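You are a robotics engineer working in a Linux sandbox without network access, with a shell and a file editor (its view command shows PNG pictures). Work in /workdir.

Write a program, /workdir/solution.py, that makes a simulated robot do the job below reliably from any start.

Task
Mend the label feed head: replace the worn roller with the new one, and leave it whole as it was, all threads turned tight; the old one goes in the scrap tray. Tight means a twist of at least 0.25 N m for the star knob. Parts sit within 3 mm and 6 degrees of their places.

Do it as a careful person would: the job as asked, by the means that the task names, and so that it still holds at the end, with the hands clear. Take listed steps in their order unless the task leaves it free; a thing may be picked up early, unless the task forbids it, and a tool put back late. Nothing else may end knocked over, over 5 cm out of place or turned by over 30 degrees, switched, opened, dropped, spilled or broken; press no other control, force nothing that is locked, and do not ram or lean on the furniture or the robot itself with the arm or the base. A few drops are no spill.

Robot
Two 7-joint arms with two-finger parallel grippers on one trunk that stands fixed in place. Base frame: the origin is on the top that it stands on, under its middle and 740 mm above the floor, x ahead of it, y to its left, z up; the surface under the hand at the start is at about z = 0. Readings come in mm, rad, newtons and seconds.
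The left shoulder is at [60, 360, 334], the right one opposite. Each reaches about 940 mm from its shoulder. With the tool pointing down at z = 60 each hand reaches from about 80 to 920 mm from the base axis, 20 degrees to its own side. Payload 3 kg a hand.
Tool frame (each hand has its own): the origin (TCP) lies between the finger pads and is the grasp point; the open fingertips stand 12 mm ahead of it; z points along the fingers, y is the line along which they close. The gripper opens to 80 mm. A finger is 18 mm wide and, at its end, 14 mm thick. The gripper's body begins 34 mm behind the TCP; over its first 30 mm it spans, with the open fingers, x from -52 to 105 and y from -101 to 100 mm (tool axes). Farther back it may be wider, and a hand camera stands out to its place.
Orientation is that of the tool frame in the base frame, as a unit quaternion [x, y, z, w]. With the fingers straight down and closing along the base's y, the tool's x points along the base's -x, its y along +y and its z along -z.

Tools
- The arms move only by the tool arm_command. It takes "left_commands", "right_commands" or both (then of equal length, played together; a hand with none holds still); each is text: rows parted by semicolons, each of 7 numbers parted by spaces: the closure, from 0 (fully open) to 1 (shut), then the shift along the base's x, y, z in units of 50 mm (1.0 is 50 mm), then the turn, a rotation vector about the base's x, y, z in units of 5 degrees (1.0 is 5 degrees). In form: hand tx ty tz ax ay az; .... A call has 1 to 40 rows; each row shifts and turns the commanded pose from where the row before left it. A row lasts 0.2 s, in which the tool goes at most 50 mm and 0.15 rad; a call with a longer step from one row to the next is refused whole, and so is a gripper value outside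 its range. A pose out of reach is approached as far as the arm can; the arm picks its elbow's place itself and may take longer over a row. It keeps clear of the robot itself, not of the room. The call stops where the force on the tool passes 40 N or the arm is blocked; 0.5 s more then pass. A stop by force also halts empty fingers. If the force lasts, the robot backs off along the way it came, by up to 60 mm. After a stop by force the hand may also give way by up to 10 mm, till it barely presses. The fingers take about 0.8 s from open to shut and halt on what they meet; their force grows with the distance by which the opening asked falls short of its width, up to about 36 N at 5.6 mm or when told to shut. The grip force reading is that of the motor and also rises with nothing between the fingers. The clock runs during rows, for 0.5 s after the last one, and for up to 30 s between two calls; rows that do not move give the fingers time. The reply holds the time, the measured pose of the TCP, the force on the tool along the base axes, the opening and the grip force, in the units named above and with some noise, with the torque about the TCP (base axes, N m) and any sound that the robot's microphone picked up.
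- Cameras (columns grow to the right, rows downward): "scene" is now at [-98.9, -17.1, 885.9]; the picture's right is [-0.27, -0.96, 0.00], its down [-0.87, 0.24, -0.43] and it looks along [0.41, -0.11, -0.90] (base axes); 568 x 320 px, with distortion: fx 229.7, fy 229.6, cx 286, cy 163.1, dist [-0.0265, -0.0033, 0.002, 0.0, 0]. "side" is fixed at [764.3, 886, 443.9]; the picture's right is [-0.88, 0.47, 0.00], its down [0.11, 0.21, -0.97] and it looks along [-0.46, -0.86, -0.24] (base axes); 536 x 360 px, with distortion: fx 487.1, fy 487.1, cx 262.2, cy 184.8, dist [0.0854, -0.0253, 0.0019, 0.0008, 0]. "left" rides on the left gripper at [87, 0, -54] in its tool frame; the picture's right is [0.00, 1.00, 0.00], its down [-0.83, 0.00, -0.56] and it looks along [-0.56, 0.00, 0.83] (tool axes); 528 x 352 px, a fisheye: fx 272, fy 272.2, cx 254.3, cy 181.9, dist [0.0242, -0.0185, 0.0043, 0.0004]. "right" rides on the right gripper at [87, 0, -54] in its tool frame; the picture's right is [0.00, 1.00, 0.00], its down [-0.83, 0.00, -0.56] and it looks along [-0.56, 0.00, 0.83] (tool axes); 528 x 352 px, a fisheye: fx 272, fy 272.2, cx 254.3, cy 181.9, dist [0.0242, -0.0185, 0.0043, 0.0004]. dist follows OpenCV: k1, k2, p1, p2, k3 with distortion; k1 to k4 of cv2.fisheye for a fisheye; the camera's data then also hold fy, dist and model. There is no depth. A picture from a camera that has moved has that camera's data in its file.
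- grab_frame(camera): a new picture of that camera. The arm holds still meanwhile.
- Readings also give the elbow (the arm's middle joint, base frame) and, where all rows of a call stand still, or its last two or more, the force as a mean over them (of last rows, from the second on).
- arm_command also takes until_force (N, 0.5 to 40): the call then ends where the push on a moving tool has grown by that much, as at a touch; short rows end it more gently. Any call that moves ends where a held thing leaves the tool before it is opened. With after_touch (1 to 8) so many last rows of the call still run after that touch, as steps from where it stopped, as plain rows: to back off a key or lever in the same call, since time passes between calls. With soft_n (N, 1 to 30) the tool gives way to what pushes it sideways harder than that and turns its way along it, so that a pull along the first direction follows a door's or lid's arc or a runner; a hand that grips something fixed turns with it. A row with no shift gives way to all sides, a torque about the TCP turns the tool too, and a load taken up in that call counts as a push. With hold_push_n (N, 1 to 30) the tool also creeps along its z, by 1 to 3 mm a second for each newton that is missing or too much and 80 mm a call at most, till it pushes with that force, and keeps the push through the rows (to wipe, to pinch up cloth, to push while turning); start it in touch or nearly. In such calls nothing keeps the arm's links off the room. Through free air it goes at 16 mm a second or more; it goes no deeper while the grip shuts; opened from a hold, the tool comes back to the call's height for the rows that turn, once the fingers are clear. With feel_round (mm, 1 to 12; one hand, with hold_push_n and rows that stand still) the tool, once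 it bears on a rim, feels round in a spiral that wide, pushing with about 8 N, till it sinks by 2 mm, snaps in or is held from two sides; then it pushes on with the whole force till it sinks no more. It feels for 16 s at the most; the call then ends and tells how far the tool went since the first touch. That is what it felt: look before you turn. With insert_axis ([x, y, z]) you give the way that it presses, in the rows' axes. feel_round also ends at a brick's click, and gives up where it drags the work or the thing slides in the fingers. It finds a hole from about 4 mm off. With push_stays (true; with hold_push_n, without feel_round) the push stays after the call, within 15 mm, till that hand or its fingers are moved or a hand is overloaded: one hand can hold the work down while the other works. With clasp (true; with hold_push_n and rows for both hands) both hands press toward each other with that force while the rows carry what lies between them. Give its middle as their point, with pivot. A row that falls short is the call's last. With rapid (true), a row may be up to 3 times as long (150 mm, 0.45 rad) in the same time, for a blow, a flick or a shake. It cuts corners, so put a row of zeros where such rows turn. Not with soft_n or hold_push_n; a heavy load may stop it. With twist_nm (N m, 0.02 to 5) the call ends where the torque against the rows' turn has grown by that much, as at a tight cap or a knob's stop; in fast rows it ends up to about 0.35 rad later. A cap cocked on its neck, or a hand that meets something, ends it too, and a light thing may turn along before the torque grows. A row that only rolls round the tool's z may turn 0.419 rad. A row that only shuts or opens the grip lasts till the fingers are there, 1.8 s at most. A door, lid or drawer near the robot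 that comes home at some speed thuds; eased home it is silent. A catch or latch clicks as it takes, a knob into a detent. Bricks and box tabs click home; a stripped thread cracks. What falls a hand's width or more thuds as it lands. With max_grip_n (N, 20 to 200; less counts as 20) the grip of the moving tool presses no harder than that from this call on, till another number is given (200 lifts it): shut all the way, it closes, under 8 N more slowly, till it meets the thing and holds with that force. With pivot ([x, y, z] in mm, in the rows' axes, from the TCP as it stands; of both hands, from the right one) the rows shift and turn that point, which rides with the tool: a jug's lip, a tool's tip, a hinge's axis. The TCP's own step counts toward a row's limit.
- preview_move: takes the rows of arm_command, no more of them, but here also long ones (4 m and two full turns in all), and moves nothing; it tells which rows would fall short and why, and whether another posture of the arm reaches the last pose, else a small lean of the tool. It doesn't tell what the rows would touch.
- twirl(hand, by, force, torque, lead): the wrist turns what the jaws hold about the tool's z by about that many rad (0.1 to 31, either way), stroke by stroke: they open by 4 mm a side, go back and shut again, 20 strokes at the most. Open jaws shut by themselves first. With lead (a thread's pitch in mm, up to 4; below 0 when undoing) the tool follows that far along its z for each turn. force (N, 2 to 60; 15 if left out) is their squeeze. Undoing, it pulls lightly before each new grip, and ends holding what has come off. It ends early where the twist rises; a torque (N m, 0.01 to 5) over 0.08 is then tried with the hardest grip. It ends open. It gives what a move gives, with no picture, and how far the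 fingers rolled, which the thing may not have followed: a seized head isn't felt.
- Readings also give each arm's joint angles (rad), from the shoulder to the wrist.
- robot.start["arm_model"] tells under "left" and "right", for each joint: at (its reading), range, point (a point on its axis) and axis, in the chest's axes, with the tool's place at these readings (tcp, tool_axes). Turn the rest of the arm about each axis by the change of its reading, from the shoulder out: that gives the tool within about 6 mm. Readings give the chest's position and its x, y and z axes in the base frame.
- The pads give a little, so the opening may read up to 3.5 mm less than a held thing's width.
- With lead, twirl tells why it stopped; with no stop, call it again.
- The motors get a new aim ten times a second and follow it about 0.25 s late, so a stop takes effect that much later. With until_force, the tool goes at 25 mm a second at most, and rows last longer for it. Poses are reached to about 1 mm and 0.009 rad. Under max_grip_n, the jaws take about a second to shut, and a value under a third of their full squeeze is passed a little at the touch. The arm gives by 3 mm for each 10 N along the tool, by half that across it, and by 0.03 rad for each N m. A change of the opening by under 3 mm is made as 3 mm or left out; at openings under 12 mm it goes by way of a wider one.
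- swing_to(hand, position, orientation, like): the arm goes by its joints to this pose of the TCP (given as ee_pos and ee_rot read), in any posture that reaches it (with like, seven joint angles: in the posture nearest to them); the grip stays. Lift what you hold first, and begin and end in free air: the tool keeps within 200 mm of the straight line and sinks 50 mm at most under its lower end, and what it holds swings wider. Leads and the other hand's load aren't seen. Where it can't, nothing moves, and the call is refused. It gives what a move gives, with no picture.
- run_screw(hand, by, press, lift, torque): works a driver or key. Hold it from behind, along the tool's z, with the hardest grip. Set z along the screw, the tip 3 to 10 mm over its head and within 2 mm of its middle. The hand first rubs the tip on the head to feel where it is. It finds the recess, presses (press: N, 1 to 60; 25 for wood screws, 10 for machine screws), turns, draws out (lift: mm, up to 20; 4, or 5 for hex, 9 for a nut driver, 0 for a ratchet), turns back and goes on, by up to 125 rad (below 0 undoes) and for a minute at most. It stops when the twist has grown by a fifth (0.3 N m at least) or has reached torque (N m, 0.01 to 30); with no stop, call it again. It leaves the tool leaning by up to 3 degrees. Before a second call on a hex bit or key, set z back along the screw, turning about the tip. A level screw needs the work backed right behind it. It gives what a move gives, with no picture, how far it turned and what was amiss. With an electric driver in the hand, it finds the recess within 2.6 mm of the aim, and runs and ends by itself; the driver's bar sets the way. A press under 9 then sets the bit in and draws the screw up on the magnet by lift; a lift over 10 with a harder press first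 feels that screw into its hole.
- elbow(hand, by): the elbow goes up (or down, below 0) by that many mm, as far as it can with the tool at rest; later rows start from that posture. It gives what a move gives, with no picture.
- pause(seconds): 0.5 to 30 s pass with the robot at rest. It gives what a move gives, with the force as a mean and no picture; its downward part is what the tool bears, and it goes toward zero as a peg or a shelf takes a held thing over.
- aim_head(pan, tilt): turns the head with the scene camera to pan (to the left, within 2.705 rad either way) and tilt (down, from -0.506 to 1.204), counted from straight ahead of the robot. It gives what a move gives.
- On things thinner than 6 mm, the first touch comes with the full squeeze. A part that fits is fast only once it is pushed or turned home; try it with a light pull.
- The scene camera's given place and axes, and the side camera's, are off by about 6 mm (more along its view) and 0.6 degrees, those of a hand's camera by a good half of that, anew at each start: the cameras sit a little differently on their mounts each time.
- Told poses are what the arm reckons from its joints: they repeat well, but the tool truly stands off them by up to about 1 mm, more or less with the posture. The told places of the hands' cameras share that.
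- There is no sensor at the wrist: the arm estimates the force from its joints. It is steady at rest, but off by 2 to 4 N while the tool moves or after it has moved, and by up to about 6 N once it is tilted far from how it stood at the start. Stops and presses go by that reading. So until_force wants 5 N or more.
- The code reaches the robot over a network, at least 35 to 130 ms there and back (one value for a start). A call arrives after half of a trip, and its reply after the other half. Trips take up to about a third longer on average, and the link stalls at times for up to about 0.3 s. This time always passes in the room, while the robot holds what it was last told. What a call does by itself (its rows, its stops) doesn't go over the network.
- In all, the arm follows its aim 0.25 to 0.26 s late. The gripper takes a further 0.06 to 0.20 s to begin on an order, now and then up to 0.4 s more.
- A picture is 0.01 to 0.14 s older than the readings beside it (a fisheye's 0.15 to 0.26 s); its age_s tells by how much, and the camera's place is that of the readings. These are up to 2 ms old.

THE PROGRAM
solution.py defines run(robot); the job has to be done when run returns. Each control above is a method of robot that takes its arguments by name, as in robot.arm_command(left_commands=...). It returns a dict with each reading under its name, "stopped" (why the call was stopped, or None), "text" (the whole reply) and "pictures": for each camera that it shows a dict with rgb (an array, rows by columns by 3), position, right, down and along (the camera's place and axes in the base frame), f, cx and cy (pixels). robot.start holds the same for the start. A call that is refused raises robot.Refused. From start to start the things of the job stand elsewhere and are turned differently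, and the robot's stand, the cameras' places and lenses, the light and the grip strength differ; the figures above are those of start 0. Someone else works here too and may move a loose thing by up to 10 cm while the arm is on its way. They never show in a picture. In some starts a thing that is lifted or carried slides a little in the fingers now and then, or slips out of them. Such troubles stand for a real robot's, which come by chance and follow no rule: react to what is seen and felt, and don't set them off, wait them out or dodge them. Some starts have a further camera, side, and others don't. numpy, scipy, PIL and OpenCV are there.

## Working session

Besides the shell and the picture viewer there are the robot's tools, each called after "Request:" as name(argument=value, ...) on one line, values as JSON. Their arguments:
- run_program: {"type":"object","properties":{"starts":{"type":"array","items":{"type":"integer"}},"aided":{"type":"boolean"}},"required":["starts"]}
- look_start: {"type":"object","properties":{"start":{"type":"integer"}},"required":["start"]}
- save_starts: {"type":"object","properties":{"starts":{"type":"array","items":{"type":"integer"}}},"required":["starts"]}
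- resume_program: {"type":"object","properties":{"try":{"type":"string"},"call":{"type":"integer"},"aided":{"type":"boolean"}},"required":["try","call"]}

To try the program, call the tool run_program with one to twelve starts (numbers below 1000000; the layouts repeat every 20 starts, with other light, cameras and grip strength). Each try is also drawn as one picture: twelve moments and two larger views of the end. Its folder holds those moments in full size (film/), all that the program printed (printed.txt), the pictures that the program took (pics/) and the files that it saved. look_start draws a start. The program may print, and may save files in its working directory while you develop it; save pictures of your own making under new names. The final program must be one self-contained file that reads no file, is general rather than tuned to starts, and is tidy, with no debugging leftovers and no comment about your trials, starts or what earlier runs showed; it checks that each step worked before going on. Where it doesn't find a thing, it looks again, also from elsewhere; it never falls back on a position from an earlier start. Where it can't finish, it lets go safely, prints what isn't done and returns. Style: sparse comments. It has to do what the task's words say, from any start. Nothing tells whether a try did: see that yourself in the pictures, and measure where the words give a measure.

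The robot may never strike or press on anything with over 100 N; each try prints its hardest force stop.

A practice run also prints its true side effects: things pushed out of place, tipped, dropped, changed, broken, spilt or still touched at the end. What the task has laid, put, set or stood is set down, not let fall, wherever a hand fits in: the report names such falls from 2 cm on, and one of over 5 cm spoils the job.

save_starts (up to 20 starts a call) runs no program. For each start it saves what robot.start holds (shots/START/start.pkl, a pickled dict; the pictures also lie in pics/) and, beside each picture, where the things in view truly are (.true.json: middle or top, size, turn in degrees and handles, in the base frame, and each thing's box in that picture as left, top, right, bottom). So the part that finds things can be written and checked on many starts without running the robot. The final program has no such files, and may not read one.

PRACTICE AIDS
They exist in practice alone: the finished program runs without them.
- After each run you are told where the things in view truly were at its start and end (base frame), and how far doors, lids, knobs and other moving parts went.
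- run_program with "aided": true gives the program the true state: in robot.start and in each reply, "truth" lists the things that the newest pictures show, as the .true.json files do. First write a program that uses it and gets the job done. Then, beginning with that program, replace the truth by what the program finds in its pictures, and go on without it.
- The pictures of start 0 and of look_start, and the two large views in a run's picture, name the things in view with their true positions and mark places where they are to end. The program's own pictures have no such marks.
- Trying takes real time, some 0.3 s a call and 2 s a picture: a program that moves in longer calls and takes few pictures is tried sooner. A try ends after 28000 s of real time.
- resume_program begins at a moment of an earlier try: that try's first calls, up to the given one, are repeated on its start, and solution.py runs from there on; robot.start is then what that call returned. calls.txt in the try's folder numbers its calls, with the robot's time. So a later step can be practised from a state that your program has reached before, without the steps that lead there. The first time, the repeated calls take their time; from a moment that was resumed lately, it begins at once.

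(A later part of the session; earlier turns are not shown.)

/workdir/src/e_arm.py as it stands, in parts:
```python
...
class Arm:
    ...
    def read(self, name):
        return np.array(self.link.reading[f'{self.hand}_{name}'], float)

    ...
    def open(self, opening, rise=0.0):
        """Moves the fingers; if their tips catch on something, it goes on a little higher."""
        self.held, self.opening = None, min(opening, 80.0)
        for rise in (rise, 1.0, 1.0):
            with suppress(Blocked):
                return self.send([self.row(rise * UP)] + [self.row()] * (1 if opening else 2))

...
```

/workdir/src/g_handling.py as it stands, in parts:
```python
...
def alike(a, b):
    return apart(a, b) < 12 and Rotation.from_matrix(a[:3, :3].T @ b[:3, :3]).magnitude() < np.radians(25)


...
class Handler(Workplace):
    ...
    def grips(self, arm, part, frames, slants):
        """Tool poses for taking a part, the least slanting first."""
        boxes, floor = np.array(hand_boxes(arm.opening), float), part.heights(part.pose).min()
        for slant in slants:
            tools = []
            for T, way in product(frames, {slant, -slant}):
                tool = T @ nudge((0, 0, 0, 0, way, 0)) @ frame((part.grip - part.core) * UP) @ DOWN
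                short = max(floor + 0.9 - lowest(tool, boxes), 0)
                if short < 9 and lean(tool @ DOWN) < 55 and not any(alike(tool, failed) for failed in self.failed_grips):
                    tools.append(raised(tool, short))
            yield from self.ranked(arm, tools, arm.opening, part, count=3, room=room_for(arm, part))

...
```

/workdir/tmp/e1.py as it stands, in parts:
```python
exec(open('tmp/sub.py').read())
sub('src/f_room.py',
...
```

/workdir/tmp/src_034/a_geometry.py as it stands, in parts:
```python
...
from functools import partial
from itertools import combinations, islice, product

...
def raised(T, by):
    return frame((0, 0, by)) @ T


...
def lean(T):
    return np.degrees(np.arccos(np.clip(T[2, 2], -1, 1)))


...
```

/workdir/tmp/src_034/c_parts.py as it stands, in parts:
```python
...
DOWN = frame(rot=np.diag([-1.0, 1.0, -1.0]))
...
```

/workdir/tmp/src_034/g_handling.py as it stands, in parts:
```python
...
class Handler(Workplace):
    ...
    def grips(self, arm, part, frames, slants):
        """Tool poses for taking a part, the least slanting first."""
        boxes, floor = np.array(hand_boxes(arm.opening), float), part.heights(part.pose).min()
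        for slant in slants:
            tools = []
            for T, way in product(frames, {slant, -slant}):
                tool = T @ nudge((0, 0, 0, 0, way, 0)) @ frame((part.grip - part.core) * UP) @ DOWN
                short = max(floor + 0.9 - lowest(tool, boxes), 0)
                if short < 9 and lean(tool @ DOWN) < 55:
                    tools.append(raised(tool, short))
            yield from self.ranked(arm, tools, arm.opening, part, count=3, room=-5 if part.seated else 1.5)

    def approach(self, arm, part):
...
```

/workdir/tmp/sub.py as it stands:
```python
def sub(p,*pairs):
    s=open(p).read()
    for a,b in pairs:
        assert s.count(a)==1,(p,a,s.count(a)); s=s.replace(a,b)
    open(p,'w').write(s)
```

```bash
cd /workdir && sed -i 's/import combinations, islice, product/import combinations, cycle, islice, product/' src/a_geometry.py && python build.py final && awk 'length>120{print FILENAME": "FNR}' src/*.py; python tmp/r2.py 2>&1 | grep -v 'left' | cut -c1-130; python tmp/q2.py | cut -c1-170
```

```text
1636 lines
src/g_handling.py: 163
== 7 new roller [209.4  -2.4  20.1] 90.0
   right 1 [(-3.4, -3.4, 2, [113, -14, -6]), (-3.5, -3.5, 2, [113, 14, 6])]
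   right 2 [(-3.2, -3.2, 2, [113, -14, -6]), (-3.5, -3.5, 2, [113, 14, 6])]
   right 3 [(5.8, 5.8, 0, [23, 0, 0]), (4.6, 4.6, 0, [203, 6, -14])]
   right 4 [(9.0, 9.0, 1, [15, 0, 0]), (8.1, 8.1, 3, [195, 4, -14])]
== 18 new roller [ -7.3 186.8  28.3] 0.0
   right 0 [(30.0, 30.0, 0, [290, 0, 0]), (30.0, 30.0, 0, [60, 0, 0])]
   right 1 [(30.0, 30.0, 0, [290, 14, 5]), (30.0, 30.0, 0, [290, 0, 0])]
   right 2 [(30.0, 30.0, 0, [290, 14, 5]), (30.0, 30.0, 0, [290, 0, 0])]
   right 3 [(30.0, 30.0, 0, [285, 14, 4]), (30.0, 30.0, 0, [60, 0, 0])]
== 19 bridge [283.5  43.2  37.9] 32.0
   right 2 [(-0.2, -0.2, 2, [80, 6, 31]), (-0.6, -0.6, 2, [80, 6, 31])]
   right 3 [(-5.1, -5.1, 3, [80, 6, 31]), (-5.1, -5.1, 3, [80, 6, 31])]
== 58 worn roller [436.3 172.6  20.3] 89.0
   right 1 [(-0.8, -5.9, 2, [237, 26, -17]), (-0.8, -5.9, 2, [57, 26, -17])]
   right 2 [(0.4, -3.4, 2, [237, 26, -17]), (0.4, -3.4, 2, [57, 26, -17])]
   right 3 [(1.3, 1.3, 0, [-33, -8, -13]), (0.8, 0.8, 2, [-33, 0, 0])]
   right 4 [(1.6, 1.6, 0, [-30, 0, 0]), (1.3, 1.3, 2, [135, -11, -11])]
== 62 worn roller [318.9  52.   19. ] 91.0
   right 1 [(30.0, 30.0, 0, [-18, 4, 14]), (30.0, 30.0, 0, [-18, 0, -1])]
   right 2 [(30.0, 30.0, 0, [-18, 4, 14]), (30.0, 30.0, 0, [-18, 0, -1])]
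   right 3 [(20.8, 20.8, 0, [252, 0, 0]), (20.8, 20.8, 0, [72, 0, 0])]
   right 4 [(30.0, 30.0, 0, [225, 0, 0]), (30.0, 30.0, 0, [225, -11, 11])]
== 65 second star knob [ 349.7 -226.2   37.4] 0.0
   right 0 [(-22.8, -22.8, 3, [180, 0, 0]), (-24.2, -24.2, 3, [0, 0, 0])]
   right 1 [(-6.6, -6.6, 1, [180, 0, 30]), (-7.1, -7.1, 0, [0, 0, 45])]
   right 2 [(-6.6, -6.6, 1, [180, 0, 30]), (-7.0, -7.0, 0, [0, 0, 45])]
   right 3 [(-6.4, -6.4, 0, [195, -8, 29]), (-6.7, -6.7, 0, [15, -12, 43])]
== 71 new roller [ 58. -47.  20.] 89.0
   right 1 [(-12.8, -12.8, 3, [23, -17, 40]), (-26.8, -26.8, 2, [23, -17, 40])]
   right 2 [(-12.8, -12.8, 3, [23, -17, 40]), (-28.4, -28.4, 2, [203, -11, 26])]
   right 3 [(-6.7, -6.7, 3, [113, 28, 12]), (-15.0, -15.0, 3, [113, 14, 6])]
   right 4 [(-5.4, -5.4, 3, [120, 26, 15]), (-5.9, -8.2, 3, [150, 15, 26])]
300   [400.  20.] d151 tw75   [ 380. -220.] d132 tw121   [460. 320.] d467 tw21   [440. 200.] d367 tw38
321   [ 400. -200.] d165 tw89   [ 420. -100.] d243 tw67   [500. 140.] d419 tw-18   [260.  80.] d297 tw-6
343   [ 400. -160.] d170 tw72   [400. -60.] d222 tw66   [500. 200.] d427 tw-55   [ 400. -260.] d173 tw121
364   [400. -20.] d245 tw-75   [400. 100.] d165 tw-99   [ 480. -300.] d459 tw-23   [380. 200.] d171 tw-120
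386   [220.  60.] d201 tw47   [300. 120.] d398 tw0   [560. 120.] d409 tw-19   [180. -60.] d200 tw59
407   [320. 260.] d133 tw-82   [160.  60.] d170 tw43   [ 400. -440.] d499 tw118   [180. -40.] d145 tw36
429   [400. -20.] d245 tw-90   [ 480. -220.] d330 tw-18   [ 480. -340.] d494 tw-18   [ 620. -220.] d475 tw31
451   [ 400. -160.] d150 tw87   [260.  20.] d298 tw-0   [480. 180.] d442 tw8   [400. -80.] d199 tw67
473   [400. 220.] d151 tw-135   [ 400. -340.] d390 tw27   [ 380. -440.] d554 tw119   [ 500. -360.] d507 tw15
495   [ 460. -160.] d155 tw-38   [240. -40.] d295 tw66   [400. 200.] d460 tw-80   [ 440. -240.] d138 tw-32
516   [ 460. -160.] d178 tw97   [300.  80.] d308 tw-11   [400. 300.] d460 tw-95   [440. -40.] d185 tw91
538   [400. 100.] d165 tw-114   [400. -20.] d151 tw-75   [ 460. -300.] d449 tw6   [420. 200.] d202 tw-87
```

```bash
cd /workdir && cat > tmp/e2.py <<'EOF'
exec(open('tmp/sub.py').read())
sub('src/g_handling.py',
("                if short < 9 and lean(tool @ DOWN) < 55 and not any(alike(tool, failed) for failed in self.failed_grips):\n                    tools.append(raised(tool, short))\n",
 "                if short < 9 and lean(tool @ DOWN) < 55:\n                    tools.append(raised(tool, short))\n            tools = [tool for tool in tools if not any(alike(tool, failed) for failed in self.failed_grips)]\n"))
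EOF
python tmp/e2.py; awk 'length>120{print FILENAME": "FNR}' src/*.py; python build.py tmp/mix.py
```

```text
1773 lines
```

Request:
run_program(starts=[7,18,19,13,47,58,59,62,65,71,76,84], aided=true)

```text
start 7: the program ran to its end; ended at 1845 s after 937 calls; force stops 0; side effects: pinch roller on the floor; picture: runs/035_start7/film.png
truly, at the start (base frame, mm): drive roller middle [305.0, 70.0, 63.0], turned -90.0 degrees; new roller middle [213.0, 274.0, 28.0], turned 16.0 degrees; blue bridge middle [305.0, 50.0, 102.0], turned -90.0 degrees; star knob middle [305.0, 128.0, 117.0], turned -90.0 degrees; star knob middle [305.0, -28.0, 117.0], turned -90.0 degrees; worn roller middle [305.0, 33.0, 57.0], turned -90.0 degrees; scrap tray top [350.0, -220.0, 4.0], turned -90.0 degrees; leaflet middle [552.0, -77.0, 133.0], turned -92.0 degrees; scrap tray middle [350.0, -220.0, 19.0], turned -90.0 degrees; parts rest middle [420.0, 320.0, 8.0], turned -90.0 degrees
truly, at the end (base frame, mm): drive roller middle [305.0, 70.0, 63.0], turned -90.0 degrees; new roller middle [-1075.0, 313.0, -720.0], turned -45.0 degrees; brass collar middle [180.0, -21.0, 6.0], turned -45.0 degrees; blue bridge middle [420.0, -460.0, 4.0], turned -30.0 degrees; star knob middle [180.0, 80.0, 12.0], turned 61.0 degrees; star knob middle [319.0, 259.0, 12.0], turned -30.0 degrees; worn roller middle [348.0, -242.0, 32.0], turned 170.0 degrees; scrap tray top [350.0, -220.0, 4.0], turned -90.0 degrees
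Stopped, as it went wrong too often. Not done: put on the new roller; put on the collar; put on the bridge; ti
robot time 1844.6 real 2313 pictures 186

start 18: the program ran to its end; ended at 1409 s after 737 calls; force stops 0; side effects: none; picture: runs/035_start18/film.png
truly, at the start (base frame, mm): drive roller middle [255.0, 120.0, 63.0], turned -90.0 degrees; new roller middle [56.0, 233.0, 28.0], turned -44.0 degrees; blue bridge middle [255.0, 100.0, 102.0], turned -90.0 degrees; star knob middle [255.0, 178.0, 117.0], turned -90.0 degrees; star knob middle [255.0, 22.0, 117.0], turned -90.0 degrees; worn roller middle [255.0, 83.0, 57.0], turned -90.0 degrees; scrap tray top [300.0, -170.0, 4.0], turned -90.0 degrees; leaflet middle [593.0, 89.0, 133.0], turned -89.0 degrees; parts rest middle [370.0, 370.0, 8.0], turned -90.0 degrees
truly, at the end (base frame, mm): drive roller middle [255.0, 120.0, 63.0], turned -90.0 degrees; new roller middle [255.0, 83.0, 57.0], turned -24.0 degrees; brass collar middle [255.0, 84.0, 91.0], turned -93.0 degrees; blue bridge middle [255.0, 100.0, 102.0], turned -90.0 degrees; star knob middle [255.0, 178.0, 117.0], turned 116.0 degrees; star knob middle [255.0, 22.0, 117.0], turned 179.0 degrees; worn roller middle [322.0, -173.0, 32.0], turned -141.0 degrees; scrap tray top [300.0, -170.0, 4.0], turned -90.0 degrees
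The feed head is mended.
robot time 1408.5 real 2325 pictures 83

start 19: the program ran to its end; ended at 1088 s after 540 calls; force stops 0; side effects: none; picture: runs/035_start19/film.png
truly, at the start (base frame, mm): drive roller middle [255.0, 120.0, 63.0], turned -90.0 degrees; new roller middle [342.0, 176.0, 28.0], turned -137.0 degrees; brass collar middle [255.0, 83.0, 91.0], turned -90.0 degrees; blue bridge middle [255.0, 100.0, 102.0], turned -90.0 degrees; star knob middle [255.0, 178.0, 117.0], turned -90.0 degrees; star knob middle [255.0, 22.0, 117.0], turned -90.0 degrees; worn roller middle [255.0, 83.0, 57.0], turned -90.0 degrees; scrap tray top [300.0, -170.0, 4.0], turned -90.0 degrees; leaflet middle [580.0, 14.0, 133.0], turned -99.0 degrees; parts rest middle [370.0, 370.0, 8.0], turned -90.0 degrees; scrap tray middle [300.0, -170.0, 19.0], turned -90.0 degrees
truly, at the end (base frame, mm): drive roller middle [255.0, 120.0, 63.0], turned -90.0 degrees; new roller middle [255.0, 84.0, 57.0], turned -112.0 degrees; blue bridge middle [255.0, 100.0, 102.0], turned -90.0 degrees; star knob middle [255.0, 178.0, 117.0], turned 116.0 degrees; star knob middle [255.0, 22.0, 117.0], turned -5.0 degrees; worn roller middle [320.0, -169.0, 32.0], turned -141.0 degrees; scrap tray top [300.0, -170.0, 4.0], turned -90.0 degrees
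The feed head is mended.
robot time 1088.1 real 1806 pictures 76

start 13: the program ran to its end; ended at 1618 s after 778 calls; force stops 0; side effects: pinch roller was dropped, not set down; bearing bridge was dropped, not set down; picture: runs/035_start13/film.png
truly, at the start (base frame, mm): drive roller middle [255.0, 120.0, 63.0], turned -90.0 degrees; new roller middle [150.0, 161.0, 28.0], turned -85.0 degrees; brass collar middle [255.0, 83.0, 91.0], turned -90.0 degrees; blue bridge middle [255.0, 100.0, 102.0], turned -90.0 degrees; star knob middle [255.0, 178.0, 117.0], turned -90.0 degrees; star knob middle [255.0, 22.0, 117.0], turned -90.0 degrees; worn roller middle [255.0, 83.0, 57.0], turned -90.0 degrees; scrap tray top [300.0, -170.0, 4.0], turned -90.0 degrees; leaflet middle [521.0, -31.0, 133.0], turned -100.0 degrees; parts rest middle [370.0, 370.0, 8.0], turned -90.0 degrees; scrap tray middle [300.0, -170.0, 19.0], turned -90.0 degrees
truly, at the end (base frame, mm): drive roller middle [255.0, 121.0, 63.0], turned -90.0 degrees; new roller middle [255.0, 83.0, 57.0], turned -17.0 degrees; brass collar middle [255.0, 83.0, 91.0], turned -92.0 degrees; blue bridge middle [255.0, 100.0, 102.0], turned -90.0 degrees; star knob middle [255.0, 178.0, 117.0], turned 118.0 degrees; star knob middle [255.0, 22.0, 117.0], turned 176.0 degrees; worn roller middle [295.0, -172.0, 32.0], turned 160.0 degrees; scrap tray top [300.0, -170.0, 4.0], turned -90.0 degrees
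The feed head is mended.
robot time 1617.7 real 2471 pictures 131

start 47: the program ran to its end; ended at 1283 s after 621 calls; force stops 0; side effects: none; picture: runs/035_start47/film.png
truly, at the start (base frame, mm): drive roller middle [305.0, 70.0, 63.0], turned -90.0 degrees; new roller middle [213.0, 274.0, 28.0], turned 16.0 degrees; blue bridge middle [305.0, 50.0, 102.0], turned -90.0 degrees; star knob middle [305.0, 128.0, 117.0], turned -90.0 degrees; star knob middle [305.0, -28.0, 117.0], turned -90.0 degrees; worn roller middle [305.0, 33.0, 57.0], turned -90.0 degrees; scrap tray top [350.0, -220.0, 4.0], turned -90.0 degrees; leaflet middle [552.0, -77.0, 133.0], turned -92.0 degrees; parts rest middle [420.0, 320.0, 8.0], turned -90.0 degrees; narrow label roll middle [670.0, -520.0, 25.0], turned -90.0 degrees; scrap tray middle [350.0, -220.0, 19.0], turned -90.0 degrees
truly, at the end (base frame, mm): drive roller middle [305.0, 70.0, 63.0], turned -90.0 degrees; new roller middle [213.0, 274.0, 28.0], turned 16.0 degrees; brass collar middle [180.0, 1.0, 6.0], turned -150.0 degrees; blue bridge middle [401.0, -441.0, 4.0], turned -30.0 degrees; star knob middle [321.0, 261.0, 12.0], turned -90.0 degrees; star knob middle [195.0, 117.0, 12.0], turned -180.0 degrees; worn roller middle [540.0, -519.0, 20.0], turned 120.0 degrees; scrap tray top [348.0, -221.0, 4.0], turned -89.0 degrees
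Stopped, as it went wrong too often. Not done: put the worn roller in the scrap tray; put on the new roller; p
robot time 1283.1 real 2201 pictures 91

start 58: the program ran to its end; ended at 1351 s after 700 calls; force stops 0; side effects: none; picture: runs/035_start58/film.png
truly, at the start (base frame, mm): drive roller middle [255.0, 120.0, 63.0], turned -90.0 degrees; new roller middle [56.0, 233.0, 28.0], turned -44.0 degrees; blue bridge middle [255.0, 100.0, 102.0], turned -90.0 degrees; star knob middle [255.0, 178.0, 117.0], turned -90.0 degrees; star knob middle [255.0, 22.0, 117.0], turned -90.0 degrees; worn roller middle [255.0, 83.0, 57.0], turned -90.0 degrees; scrap tray top [300.0, -170.0, 4.0], turned -90.0 degrees; leaflet middle [593.0, 89.0, 133.0], turned -89.0 degrees; parts rest middle [370.0, 370.0, 8.0], turned -90.0 degrees; scrap tray middle [300.0, -170.0, 19.0], turned -90.0 degrees
truly, at the end (base frame, mm): drive roller middle [255.0, 120.0, 63.0], turned -90.0 degrees; new roller middle [255.0, 83.0, 57.0], turned 38.0 degrees; brass collar middle [255.0, 84.0, 91.0], turned 144.0 degrees; blue bridge middle [255.0, 99.0, 102.0], turned -90.0 degrees; star knob middle [255.0, 178.0, 117.0], turned 112.0 degrees; star knob middle [255.0, 22.0, 117.0], turned 116.0 degrees; worn roller middle [316.0, -174.0, 32.0], turned 132.0 degrees; scrap tray top [289.0, -182.0, 4.0], turned -88.0 degrees
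The feed head is mended.
robot time 1350.5 real 2155 pictures 90

start 59: the program ran to its end; ended at 602 s after 355 calls; force stops 0; side effects: scrap tray was pushed out of place; picture: runs/035_start59/film.png
truly, at the start (base frame, mm): drive roller middle [255.0, 120.0, 63.0], turned -90.0 degrees; new roller middle [342.0, 176.0, 28.0], turned -137.0 degrees; brass collar middle [255.0, 83.0, 91.0], turned -90.0 degrees; blue bridge middle [255.0, 100.0, 102.0], turned -90.0 degrees; star knob middle [255.0, 178.0, 117.0], turned -90.0 degrees; star knob middle [255.0, 22.0, 117.0], turned -90.0 degrees; worn roller middle [255.0, 83.0, 57.0], turned -90.0 degrees; scrap tray top [300.0, -170.0, 4.0], turned -90.0 degrees; leaflet middle [580.0, 14.0, 133.0], turned -99.0 degrees; parts rest middle [370.0, 370.0, 8.0], turned -90.0 degrees; scrap tray middle [300.0, -170.0, 19.0], turned -90.0 degrees
truly, at the end (base frame, mm): drive roller middle [255.0, 120.0, 63.0], turned -90.0 degrees; new roller middle [342.0, 176.0, 28.0], turned -137.0 degrees; brass collar middle [440.0, 220.0, 6.0], turned 132.0 degrees; blue bridge middle [419.0, -340.0, 4.0], turned -150.0 degrees; star knob middle [419.0, -1.0, 12.0], turned 96.0 degrees; star knob middle [420.0, 100.0, 12.0], turned 60.0 degrees; worn roller middle [600.0, -320.0, 28.0], turned 78.0 degrees; scrap tray top [288.0, -221.0, 4.0], turned -100.0 degrees
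Stopped, as it went wrong too often. Not done: put the worn roller in the scrap tray; put on the new roller; p
robot time 601.8 real 1116 pictures 65

start 62: the program ran to its end; ended at 1708 s after 1312 calls; force stops 0; side effects: none; picture: runs/035_start62/film.png
truly, at the start (base frame, mm): drive roller middle [255.0, -180.0, 63.0], turned -90.0 degrees; new roller middle [83.0, -100.0, 28.0], turned 92.0 degrees; blue bridge middle [255.0, -200.0, 102.0], turned -90.0 degrees; star knob middle [255.0, -122.0, 117.0], turned -90.0 degrees; star knob middle [255.0, -278.0, 117.0], turned -90.0 degrees; worn roller middle [255.0, -217.0, 57.0], turned -90.0 degrees; scrap tray top [300.0, -470.0, 4.0], turned -90.0 degrees; scrap tray middle [300.0, -470.0, 19.0], turned -90.0 degrees; leaflet middle [554.0, -216.0, 133.0], turned -82.0 degrees; parts rest middle [370.0, 70.0, 8.0], turned -90.0 degrees
truly, at the end (base frame, mm): drive roller middle [255.0, -179.0, 63.0], turned -92.0 degrees; new roller middle [255.0, -216.0, 57.0], turned -115.0 degrees; blue bridge middle [255.0, -200.0, 102.0], turned -90.0 degrees; star knob middle [255.0, -122.0, 117.0], turned 114.0 degrees; star knob middle [255.0, -278.0, 117.0], turned 112.0 degrees; worn roller middle [323.0, -510.0, 32.0], turned -162.0 degrees; scrap tray top [300.0, -470.0, 4.0], turned -90.0 degrees
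The feed head is mended.
robot time 1707.9 real 2671 pictures 120

start 65: the program ran to its end; ended at 1337 s after 714 calls; force stops 0; side effects: none; picture: runs/035_start65/film.png
truly, at the start (base frame, mm): drive roller middle [305.0, -180.0, 63.0], turned -90.0 degrees; new roller middle [177.0, 28.0, 28.0], turned -85.0 degrees; brass collar middle [305.0, -217.0, 91.0], turned -90.0 degrees; blue bridge middle [305.0, -200.0, 102.0], turned -90.0 degrees; star knob middle [305.0, -122.0, 117.0], turned -90.0 degrees; star knob middle [305.0, -278.0, 117.0], turned -90.0 degrees; worn roller middle [305.0, -217.0, 57.0], turned -90.0 degrees; scrap tray top [350.0, -470.0, 4.0], turned -90.0 degrees; leaflet middle [641.0, -165.0, 133.0], turned -91.0 degrees; scrap tray middle [350.0, -470.0, 19.0], turned -90.0 degrees; parts rest middle [420.0, 70.0, 8.0], turned -90.0 degrees
truly, at the end (base frame, mm): drive roller middle [305.0, -180.0, 63.0], turned -94.0 degrees; new roller middle [305.0, -216.0, 57.0], turned -10.0 degrees; blue bridge middle [305.0, -200.0, 102.0], turned -90.0 degrees; star knob middle [305.0, -122.0, 117.0], turned 114.0 degrees; star knob middle [305.0, -278.0, 117.0], turned -131.0 degrees; worn roller middle [345.0, -490.0, 32.0], turned -72.0 degrees; scrap tray top [350.0, -470.0, 4.0], turned -90.0 degrees
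The feed head is mended.
robot time 1337.3 real 2067 pictures 108

start 71: the program ran to its end; ended at 407 s after 228 calls; force stops 0; side effects: none; picture: runs/035_start71/film.png
truly, at the start (base frame, mm): drive roller middle [255.0, -180.0, 63.0], turned -90.0 degrees; new roller middle [104.0, -73.0, 28.0], turned 104.0 degrees; brass collar middle [255.0, -217.0, 91.0], turned -90.0 degrees; blue bridge middle [255.0, -200.0, 102.0], turned -90.0 degrees; star knob middle [255.0, -122.0, 117.0], turned -90.0 degrees; star knob middle [255.0, -278.0, 117.0], turned -90.0 degrees; worn roller middle [255.0, -217.0, 57.0], turned -90.0 degrees; scrap tray top [300.0, -470.0, 4.0], turned -90.0 degrees; leaflet middle [565.0, -212.0, 133.0], turned -97.0 degrees; scrap tray middle [300.0, -470.0, 19.0], turned -90.0 degrees; parts rest middle [370.0, 70.0, 8.0], turned -90.0 degrees
truly, at the end (base frame, mm): drive roller middle [255.0, -180.0, 63.0], turned -90.0 degrees; new roller middle [104.0, -73.0, 28.0], turned 104.0 degrees; brass collar middle [255.0, -217.0, 91.0], turned -90.0 degrees; blue bridge middle [248.0, -73.0, 40.0], turned -110.0 degrees; star knob middle [400.0, -200.0, 12.0], turned -135.0 degrees; star knob middle [400.0, -100.0, 12.0], turned -120.0 degrees; worn roller middle [255.0, -217.0, 57.0], turned -90.0 degrees; scrap tray top [300.0, -470.0, 4.0], turned -90.0 degrees
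Stopped, as it went wrong too often. Not done: take off the bridge; take off the collar; put the worn roller i
robot time 406.6 real 734 pictures 20

start 76: the program ran to its end; ended at 1109 s after 627 calls; force stops 0; side effects: none; picture: runs/035_start76/film.png
truly, at the start (base frame, mm): drive roller middle [305.0, -130.0, 63.0], turned -90.0 degrees; new roller middle [173.0, 24.0, 28.0], turned -84.0 degrees; brass collar middle [305.0, -167.0, 91.0], turned -90.0 degrees; blue bridge middle [305.0, -150.0, 102.0], turned -90.0 degrees; star knob middle [305.0, -72.0, 117.0], turned -90.0 degrees; star knob middle [305.0, -228.0, 117.0], turned -90.0 degrees; worn roller middle [305.0, -167.0, 57.0], turned -90.0 degrees; scrap tray top [350.0, -420.0, 4.0], turned -90.0 degrees; leaflet middle [620.0, -81.0, 133.0], turned -80.0 degrees; scrap tray middle [350.0, -420.0, 19.0], turned -90.0 degrees; parts rest middle [420.0, 120.0, 8.0], turned -90.0 degrees
truly, at the end (base frame, mm): drive roller middle [305.0, -130.0, 63.0], turned -90.0 degrees; new roller middle [305.0, -166.0, 57.0], turned 58.0 degrees; brass collar middle [305.0, -166.0, 91.0], turned 56.0 degrees; blue bridge middle [305.0, -150.0, 102.0], turned -90.0 degrees; star knob middle [305.0, -72.0, 117.0], turned -2.0 degrees; star knob middle [305.0, -228.0, 117.0], turned -8.0 degrees; worn roller middle [368.0, -399.0, 32.0], turned 51.0 degrees; scrap tray top [350.0, -420.0, 4.0], turned -90.0 degrees
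The feed head is mended.
robot time 1109.3 real 1728 pictures 84

start 84: the program ran to its end; ended at 1205 s after 630 calls; force stops 15, the hardest at 70 N; side effects: none; picture: runs/035_start84/film.png
truly, at the start (base frame, mm): drive roller middle [255.0, 120.0, 63.0], turned -90.0 degrees; new roller middle [156.0, 190.0, 28.0], turned 155.0 degrees; blue bridge middle [255.0, 100.0, 102.0], turned -90.0 degrees; star knob middle [255.0, 178.0, 117.0], turned -90.0 degrees; star knob middle [255.0, 22.0, 117.0], turned -90.0 degrees; worn roller middle [255.0, 83.0, 57.0], turned -90.0 degrees; scrap tray top [300.0, -170.0, 4.0], turned -90.0 degrees; leaflet middle [574.0, 61.0, 133.0], turned -79.0 degrees; parts rest middle [370.0, 370.0, 8.0], turned -90.0 degrees; scrap tray middle [300.0, -170.0, 19.0], turned -90.0 degrees
truly, at the end (base frame, mm): drive roller middle [255.0, 120.0, 63.0], turned -90.0 degrees; new roller middle [255.0, 84.0, 57.0], turned 5.0 degrees; brass collar middle [288.0, 58.0, 32.0], turned -106.0 degrees; blue bridge middle [480.0, -420.0, 4.0], turned -120.0 degrees; star knob middle [498.0, -239.0, 16.0], turned 9.0 degrees; star knob middle [421.0, -341.0, 14.0], turned -38.0 degrees; worn roller middle [322.0, -166.0, 32.0], turned -140.0 degrees; scrap tray top [300.0, -170.0, 4.0], turned -90.0 degrees
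Stopped, as it went wrong too often. Not done: put on the collar; put on the bridge; tighten the first star kn
robot time 1204.9 real 1808 pictures 70
```

```bash
cd /workdir; for s in 7 13 47 59 71 84; do echo "== $s"; grep -h '!!' runs/035_start$s/log.txt | grep -v 'plan\|robot time' | sed 's/!! Trying again: //; s/left\|right/X/' | cut -c1-100 | uniq -c | head -16;  done
```

```text
== 7
      1 !! dropping bridge [ 357.3 -219.9  184.8] y-56.8 l0.4
      1 the bridge slipped out of the fingers.
      1 !! dropping new roller [244.3 136.4 211.5] y-17.1 l2.9
      1 the new roller slipped out of the fingers.
     11 the new roller is not in sight.
      1 !! Stopped, as it went wrong too often. Not done: put on the new roller; put on the collar; put on t
== 13
      1 !! dropping second star knob [253.7  22.2 166.9] y-87.8 l0.1
      1 the second star knob slipped out of the fingers.
      1 the bridge slipped out of the fingers.
      1 !! dropping bridge [254.7 100.5 306.9] y-90.0 l0.4
      1 the bridge slipped out of the fingers.
      1 !! dropping new roller [236.5  97.7 132.4] y-65.0 l0.5
      1 the new roller slipped out of the fingers.
      1 the bridge slipped out of the fingers.
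      9 the bridge is not where it was.
      1 !! The feed head is mended.
== 47
      1 !! dropping second star knob [185.3  76.2  84.1] y68.1 l0.1
      1 the second star knob slipped out of the fingers.
      1 !! dropping worn roller [312.7 -25.2 145. ] y-113.8 l0.5
      1 the worn roller slipped out of the fingers.
      1 the worn roller is not in sight.
      8 the X hand can not get at the worn roller.
      2 the fingers met something on their way to the worn roller.
      1 !! Stopped, as it went wrong too often. Not done: put the worn roller in the scrap tray; put on the 
== 59
      1 !! dropping worn roller [259.3  67.1 143.7] y-93.4 l0.3
      1 the worn roller slipped out of the fingers.
      1 the scrap tray is not where it was.
     10 the X arm finds no clear way.
      1 !! Stopped, as it went wrong too often. Not done: put the worn roller in the scrap tray; put on the 
== 71
      1 !! dropping bridge [236.8 -61.8 143.9] y-105.9 l0.3
      1 the bridge slipped out of the fingers.
     11 the X hand can not get at the bridge.
      1 !! Stopped, as it went wrong too often. Not done: take off the bridge; take off the collar; put the 
== 84
      1 !! dropping first star knob [266.3 162.4 144.9] y-105.0 l0.3
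      1 the first star knob slipped out of the fingers.
      1 something lies in the way of the second star knob.
      1 the second star knob slipped out of the fingers.
      1 the X hand can not get at the second star knob.
      1 !! dropping new roller [167.  194.6 105.9] y-5.8 l1.4
      1 the new roller slipped out of the fingers.
      5 the X hand can not get at the new roller.
      1 the X arm was held up: out of reach.
      1 !! dropping collar [289.   60.1 132.3] y-103.3 l0.5
      1 the collar slipped out of the fingers.
     11 the X hand can not get at the collar.
      1 !! Stopped, as it went wrong too often. Not done: put on the collar; put on the bridge; tighten the 
```

```bash
cd /workdir && echo == 84; grep -n 'limit at\|!! drop\|blocked\|leant' runs/035_start84/log.txt | sed 's/(the readings.*//' | cut -c1-170 | head -24; echo == 59; grep -v 't=[0-9.]* \(previ\|swing\|aim_h\|pause\)' runs/035_start59/log.txt | grep -A200 '!! dropping worn' | grep -v 'arm_c.*Mz=[-0-9.]* $' | cut -c1-175 | grep -v 'travel.* \(158\|260\)\. *\]' | head -56
```

```text
== 84
81:!! dropping first star knob [266.3 162.4 144.9] y-105.0 l0.3
348:!! dropping new roller [167.  194.6 105.9] y-5.8 l1.4
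565:!! dropping collar [289.   60.1 132.3] y-103.3 l0.5
646:      t=1033.2 arm_c r n=28  p=[293.8, 60.2, 92.8] w=36.0 F=[3.4, -1.0, 4.1] Mz=-0.23 ['stopped in row 27 : passed its limit at 40 N 
648:      t=1037.4 arm_c r n=6  p=[293.8, 61.3, 92.1] w=29.9 F=[1.1, -0.5, 2.8] Mz=-0.2 ['stopped in row 5 : passed its limit at 42 N 
650:      t=1041.1 arm_c r n=6  p=[294.3, 60.1, 90.4] w=36.7 F=[0.2, 0.1, 1.9] Mz=-0.12 ['stopped in row 5 : passed its limit at 40 N 
666:      t=1070.2 arm_c l n=34  p=[293.8, 60.4, 93.9] w=36.0 F=[2.4, 0.2, 7.3] Mz=0.02 ['stopped in row 33 : passed its limit at 40 N 
668:      t=1075.6 arm_c l n=9  p=[293.3, 60.4, 93.9] w=30.2 F=[3.5, 1.6, 6.6] Mz=0.02 ['stopped in row 8 : passed its limit at 40 N 
670:      t=1080.4 arm_c l n=8  p=[305.3, 74.8, 84.3] w=37.1 F=[1.3, 0.8, 3.5] Mz=-0.02 ['stopped in row 7 : passed its limit at 40 N 
686:      t=1110.0 arm_c r n=28  p=[294.0, 61.4, 91.9] w=35.6 F=[2.2, -1.9, 5.0] Mz=-0.2 ['stopped in row 27 : passed its limit at 40 N 
688:      t=1114.6 arm_c r n=6  p=[293.9, 61.1, 91.8] w=29.5 F=[0.2, 0.5, 5.6] Mz=-0.03 ['stopped in row 5 : passed its limit at 42 N 
690:      t=1118.5 arm_c r n=6  p=[293.7, 60.8, 90.5] w=36.7 F=[2.2, 0.2, 4.4] Mz=-0.1 ['stopped in row 5 : passed its limit at 40 N 
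706:      t=1148.3 arm_c l n=34  p=[294.8, 60.4, 92.4] w=36.4 F=[2.8, 0.7, 4.6] Mz=-0.07 ['stopped in row 33 : passed its limit at 70 N 
708:      t=1152.5 arm_c l n=6  p=[295.0, 59.2, 92.1] w=29.2 F=[2.3, 0.7, 0.7] Mz=0.03 ['stopped in row 5 : passed its limit at 40 N 
710:      t=1156.6 arm_c l n=8  p=[298.7, 62.6, 93.5] w=37.1 F=[2.7, -0.7, 2.4] Mz=-0.09 ['stopped in row 7 : passed its limit at 40 N 
726:      t=1185.6 arm_c r n=28  p=[294.2, 60.1, 92.6] w=35.6 F=[2.8, -0.9, 3.1] Mz=-0.14 ['stopped in row 27 : passed its limit at 40 N 
728:      t=1189.8 arm_c r n=6  p=[294.2, 61.2, 92.1] w=29.5 F=[0.5, 0.0, 0.0] Mz=-0.07 ['stopped in row 5 : passed its limit at 43 N 
730:      t=1193.5 arm_c r n=6  p=[294.3, 60.9, 90.7] w=36.7 F=[0.8, -1.6, 2.5] Mz=0.09 ['stopped in row 5 : passed its limit at 51 N 
== 59
!! dropping worn roller [259.3  67.1 143.7] y-93.4 l0.3
      t=347.4 arm_c r n=2  p=[259.9, 66.5, 193.0] w=51.0 F=[-2.5, 1.3, 0.1] Mz=0.07 ['heard: thud']
!! Trying again: the worn roller slipped out of the fingers.
  > scrap  t=349.4
  > search worn roller t=349.4
    locate worn roller v024 near [319.1 -78.8  35.8] -> [325.6 -81.8  -0. ] y3.6 l0.0 | true [325.0, -83.0, 28.0] y8.0 l180 err [ 0.6  1.2 -0. ] q (0.18, 0.97, 10)
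  > pick right worn roller t=370.1
    travel right  v024 -> [325.4 -78.8  84. ] yaw [ 93.6 -29.9  -1.9] twist 2
    sight right worn roller v025 True [325.4 -81.4  -0. ] y3.6 l0.0 | true [325.0, -83.0, 28.0] y8.0 l180 err [ 0.4  1.6 -0. ] q [0.99]
    measure_hold  v026 None hold [-3.5 -0.  -0.4] y-90.2 l30.5 at [325.  -81.4  24.9] y3.7 l0.3 | true [325.0, -82.0, 52.0] y8.0 l180 err [-0.   0.5  0.9] q [0.87]
  > lay_aside right right t=388.6
    measure_hold  v027 None hold [-3.5 -0.  -0.4] y-90.2 l30.4 at [325.1 -81.4  24.9] y3.7 l0.3 | true [325.0, -82.0, 52.0] y8.0 l180 err [-0.   0.5  0.9] q [0.88]
    stance right v027 [0.2 0.2 0.1] y0.0 l0.5
    travel right  v027 -> [ 477.3 -418.6   78.7] yaw [150.1 -15.  -26. ] twist 113
  > set_down right worn roller  t=396.9
    measure_hold  v028 None hold [-3.7 -0.1 -0.3] y-90.2 l30.5 at [ 479.7 -419.3   31.7] y60.3 l0.9 | true [479.0, -420.0, 58.0] y65.0 l179 err [0.9 0.3 1.7] q [0.91]
      t=400.2 arm_c r n=5 {'until_force': 6} p=[476.7, -418.9, 49.1] w=39.6 F=[-3.1, -0.4, -1.7] Mz=0.11 ['stopped in row 5 : changed by as much as was asked']
    sight right worn roller v029 True [ 479.5 -420.2   -0. ] y60.0 l0.0  q [0.95]
  > pick right worn roller t=403.7
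    travel right  v029 -> [ 479.5 -420.2   84. ] yaw [40.  0.  0.] twist 3
    sight right worn roller v030 True [ 480.2 -420.3   -0. ] y60.0 l0.0  q [0.97]
    measure_hold  v031 None hold [ 0.  -0.1 -0.4] y20.1 l0.2 at [ 479.7 -420.7   24.4] y60.0 l0.1 | true [478.0, -421.0, 52.0] y64.0 l180 err [1.7 0.4 0.4] q [0.93]
    travel right  v031 -> [ 325.1 -165.1  129.4] yaw [80.6  0.   0.2] twist -1
    sight right scrap tray v032 False None  q [0.26, 0.05, 0.26, 0.13, 0.05, 0.03]
!! Trying again: the scrap tray is not where it was.
  > scrap  t=424.6
  > lay_aside right right t=424.6
    measure_hold  v033 None hold [-0.2 -0.1 -0.3] y20.1 l0.5 at [ 326.7 -165.2   79. ] y100.8 l0.5 | true [326.0, -166.0, 107.0] y105.0 l180 err [ 0.6  0.6 -0. ] q [0.84]
    stance right v033 [ 0.2 -0.1  0.1] y-0.0 l0.5
    travel right  v033 -> [ 599.9 -319.8   80.4] yaw [55. -0.  0.] twist 6
  > set_down right worn roller  t=431.0
    measure_hold  v034 None hold [ 0.  -0.1 -0.4] y20.1 l0.1 at [ 599.9 -320.5   30. ] y75.2 l0.2 | true [599.0, -321.0, 58.0] y79.0 l180 err [ 0.8  0.6 -0. ] q [0.92]
    sight right worn roller v035 True [ 600.4 -319.2   -0. ] y75.0 l0.0 | true [599.0, -320.0, 28.0] y79.0 l180 err [ 1.4  0.8 -0. ] q [0.97]
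  > search scrap tray t=436.6
    travel right  v036 -> [ 306.6 -207.4  149. ] yaw [201.7   0.    0. ] twist 125
    travel right  v037 -> [ 306.6 -207.4  149. ] yaw [116.7   0.    0. ] twist 40
    travel right  v038 -> [ 306.6 -207.4  149. ] yaw [6.7 0.  0. ] twist -70
    locate scrap tray v039 near [ 288.1 -221.     2.5] -> [ 287.6 -220.    35.9] y-99.7 l178.7 | true [288.0, -221.0, 19.0] y-100.0 l0 err [-0.1  0.7 -2.1] q (0.59, 0.6, 10)
  > pick right worn roller t=456.7
    travel right  v039 -> [ 600.4 -319.2   84. ] yaw [55.  0. -0.] twist 6
    sight right worn roller v040 True [ 600.1 -319.2   -0.1] y75.0 l0.0 | true [599.0, -320.0, 28.0] y79.0 l180 err [ 1.1  0.8 -0.1] q [0.99]
    measure_hold  v041 None hold [ 0.2 -0.1  0.3] y20.0 l0.2 at [ 600.9 -319.4   25. ] y75.0 l0.1 | true [600.0, -321.0, 53.0] y78.0 l180 err [ 0.8  1.6 -0. ] q [0.96]
!! Trying again: the right arm finds no clear way.
  > withdraw  t=475.0
  > lay_aside right right t=475.0
    measure_hold  v042 None hold [ 0.2 -0.1  0.2] y20.0 l0.2 at [ 600.8 -319.4   24.9] y75.0 l0.2 | true [600.0, -321.0, 53.0] y78.0 l180 err [ 0.8  1.6 -0.1] q [0.92]
    stance right v042 [-0.  -0.1  0. ] y-0.0 l0.2
    travel right  v042 -> [ 599.7 -320.1   79.8] yaw [55.  0.  0.] twist 6
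  > set_down right worn roller  t=478.2
    measure_hold  v043 None hold [ 0.2 -0.1  0.2] y20.0 l0.2 at [ 599.7 -320.2   29.7] y75.0 l0.1 | true [599.0, -321.0, 58.0] y78.0 l180 err [ 0.7  0.9 -0.3] q [0.91]
    sight right worn roller v044 True [ 600.3 -320.1   -0. ] y75.0 l0.0 | true [600.0, -321.0, 28.0] y78.0 l180 err [ 0.3  0.9 -0. ] q [0.99]
    travel right  v044 -> [ 488.8 -328.2  420. ] yaw [49.2  0.   0. ] twist 0
  > scrap  t=493.8
  > pick right worn roller t=493.8
    travel right  v044 -> [ 600.3 -320.1   84. ] yaw [55.  0. -0.] twist 6
    sight right worn roller v045 True [ 600.4 -320.2   -0.1] y75.0 l0.0 | true [600.0, -321.0, 28.0] y78.0 l180 err [ 0.4  0.8 -0.1] q [0.97]
```

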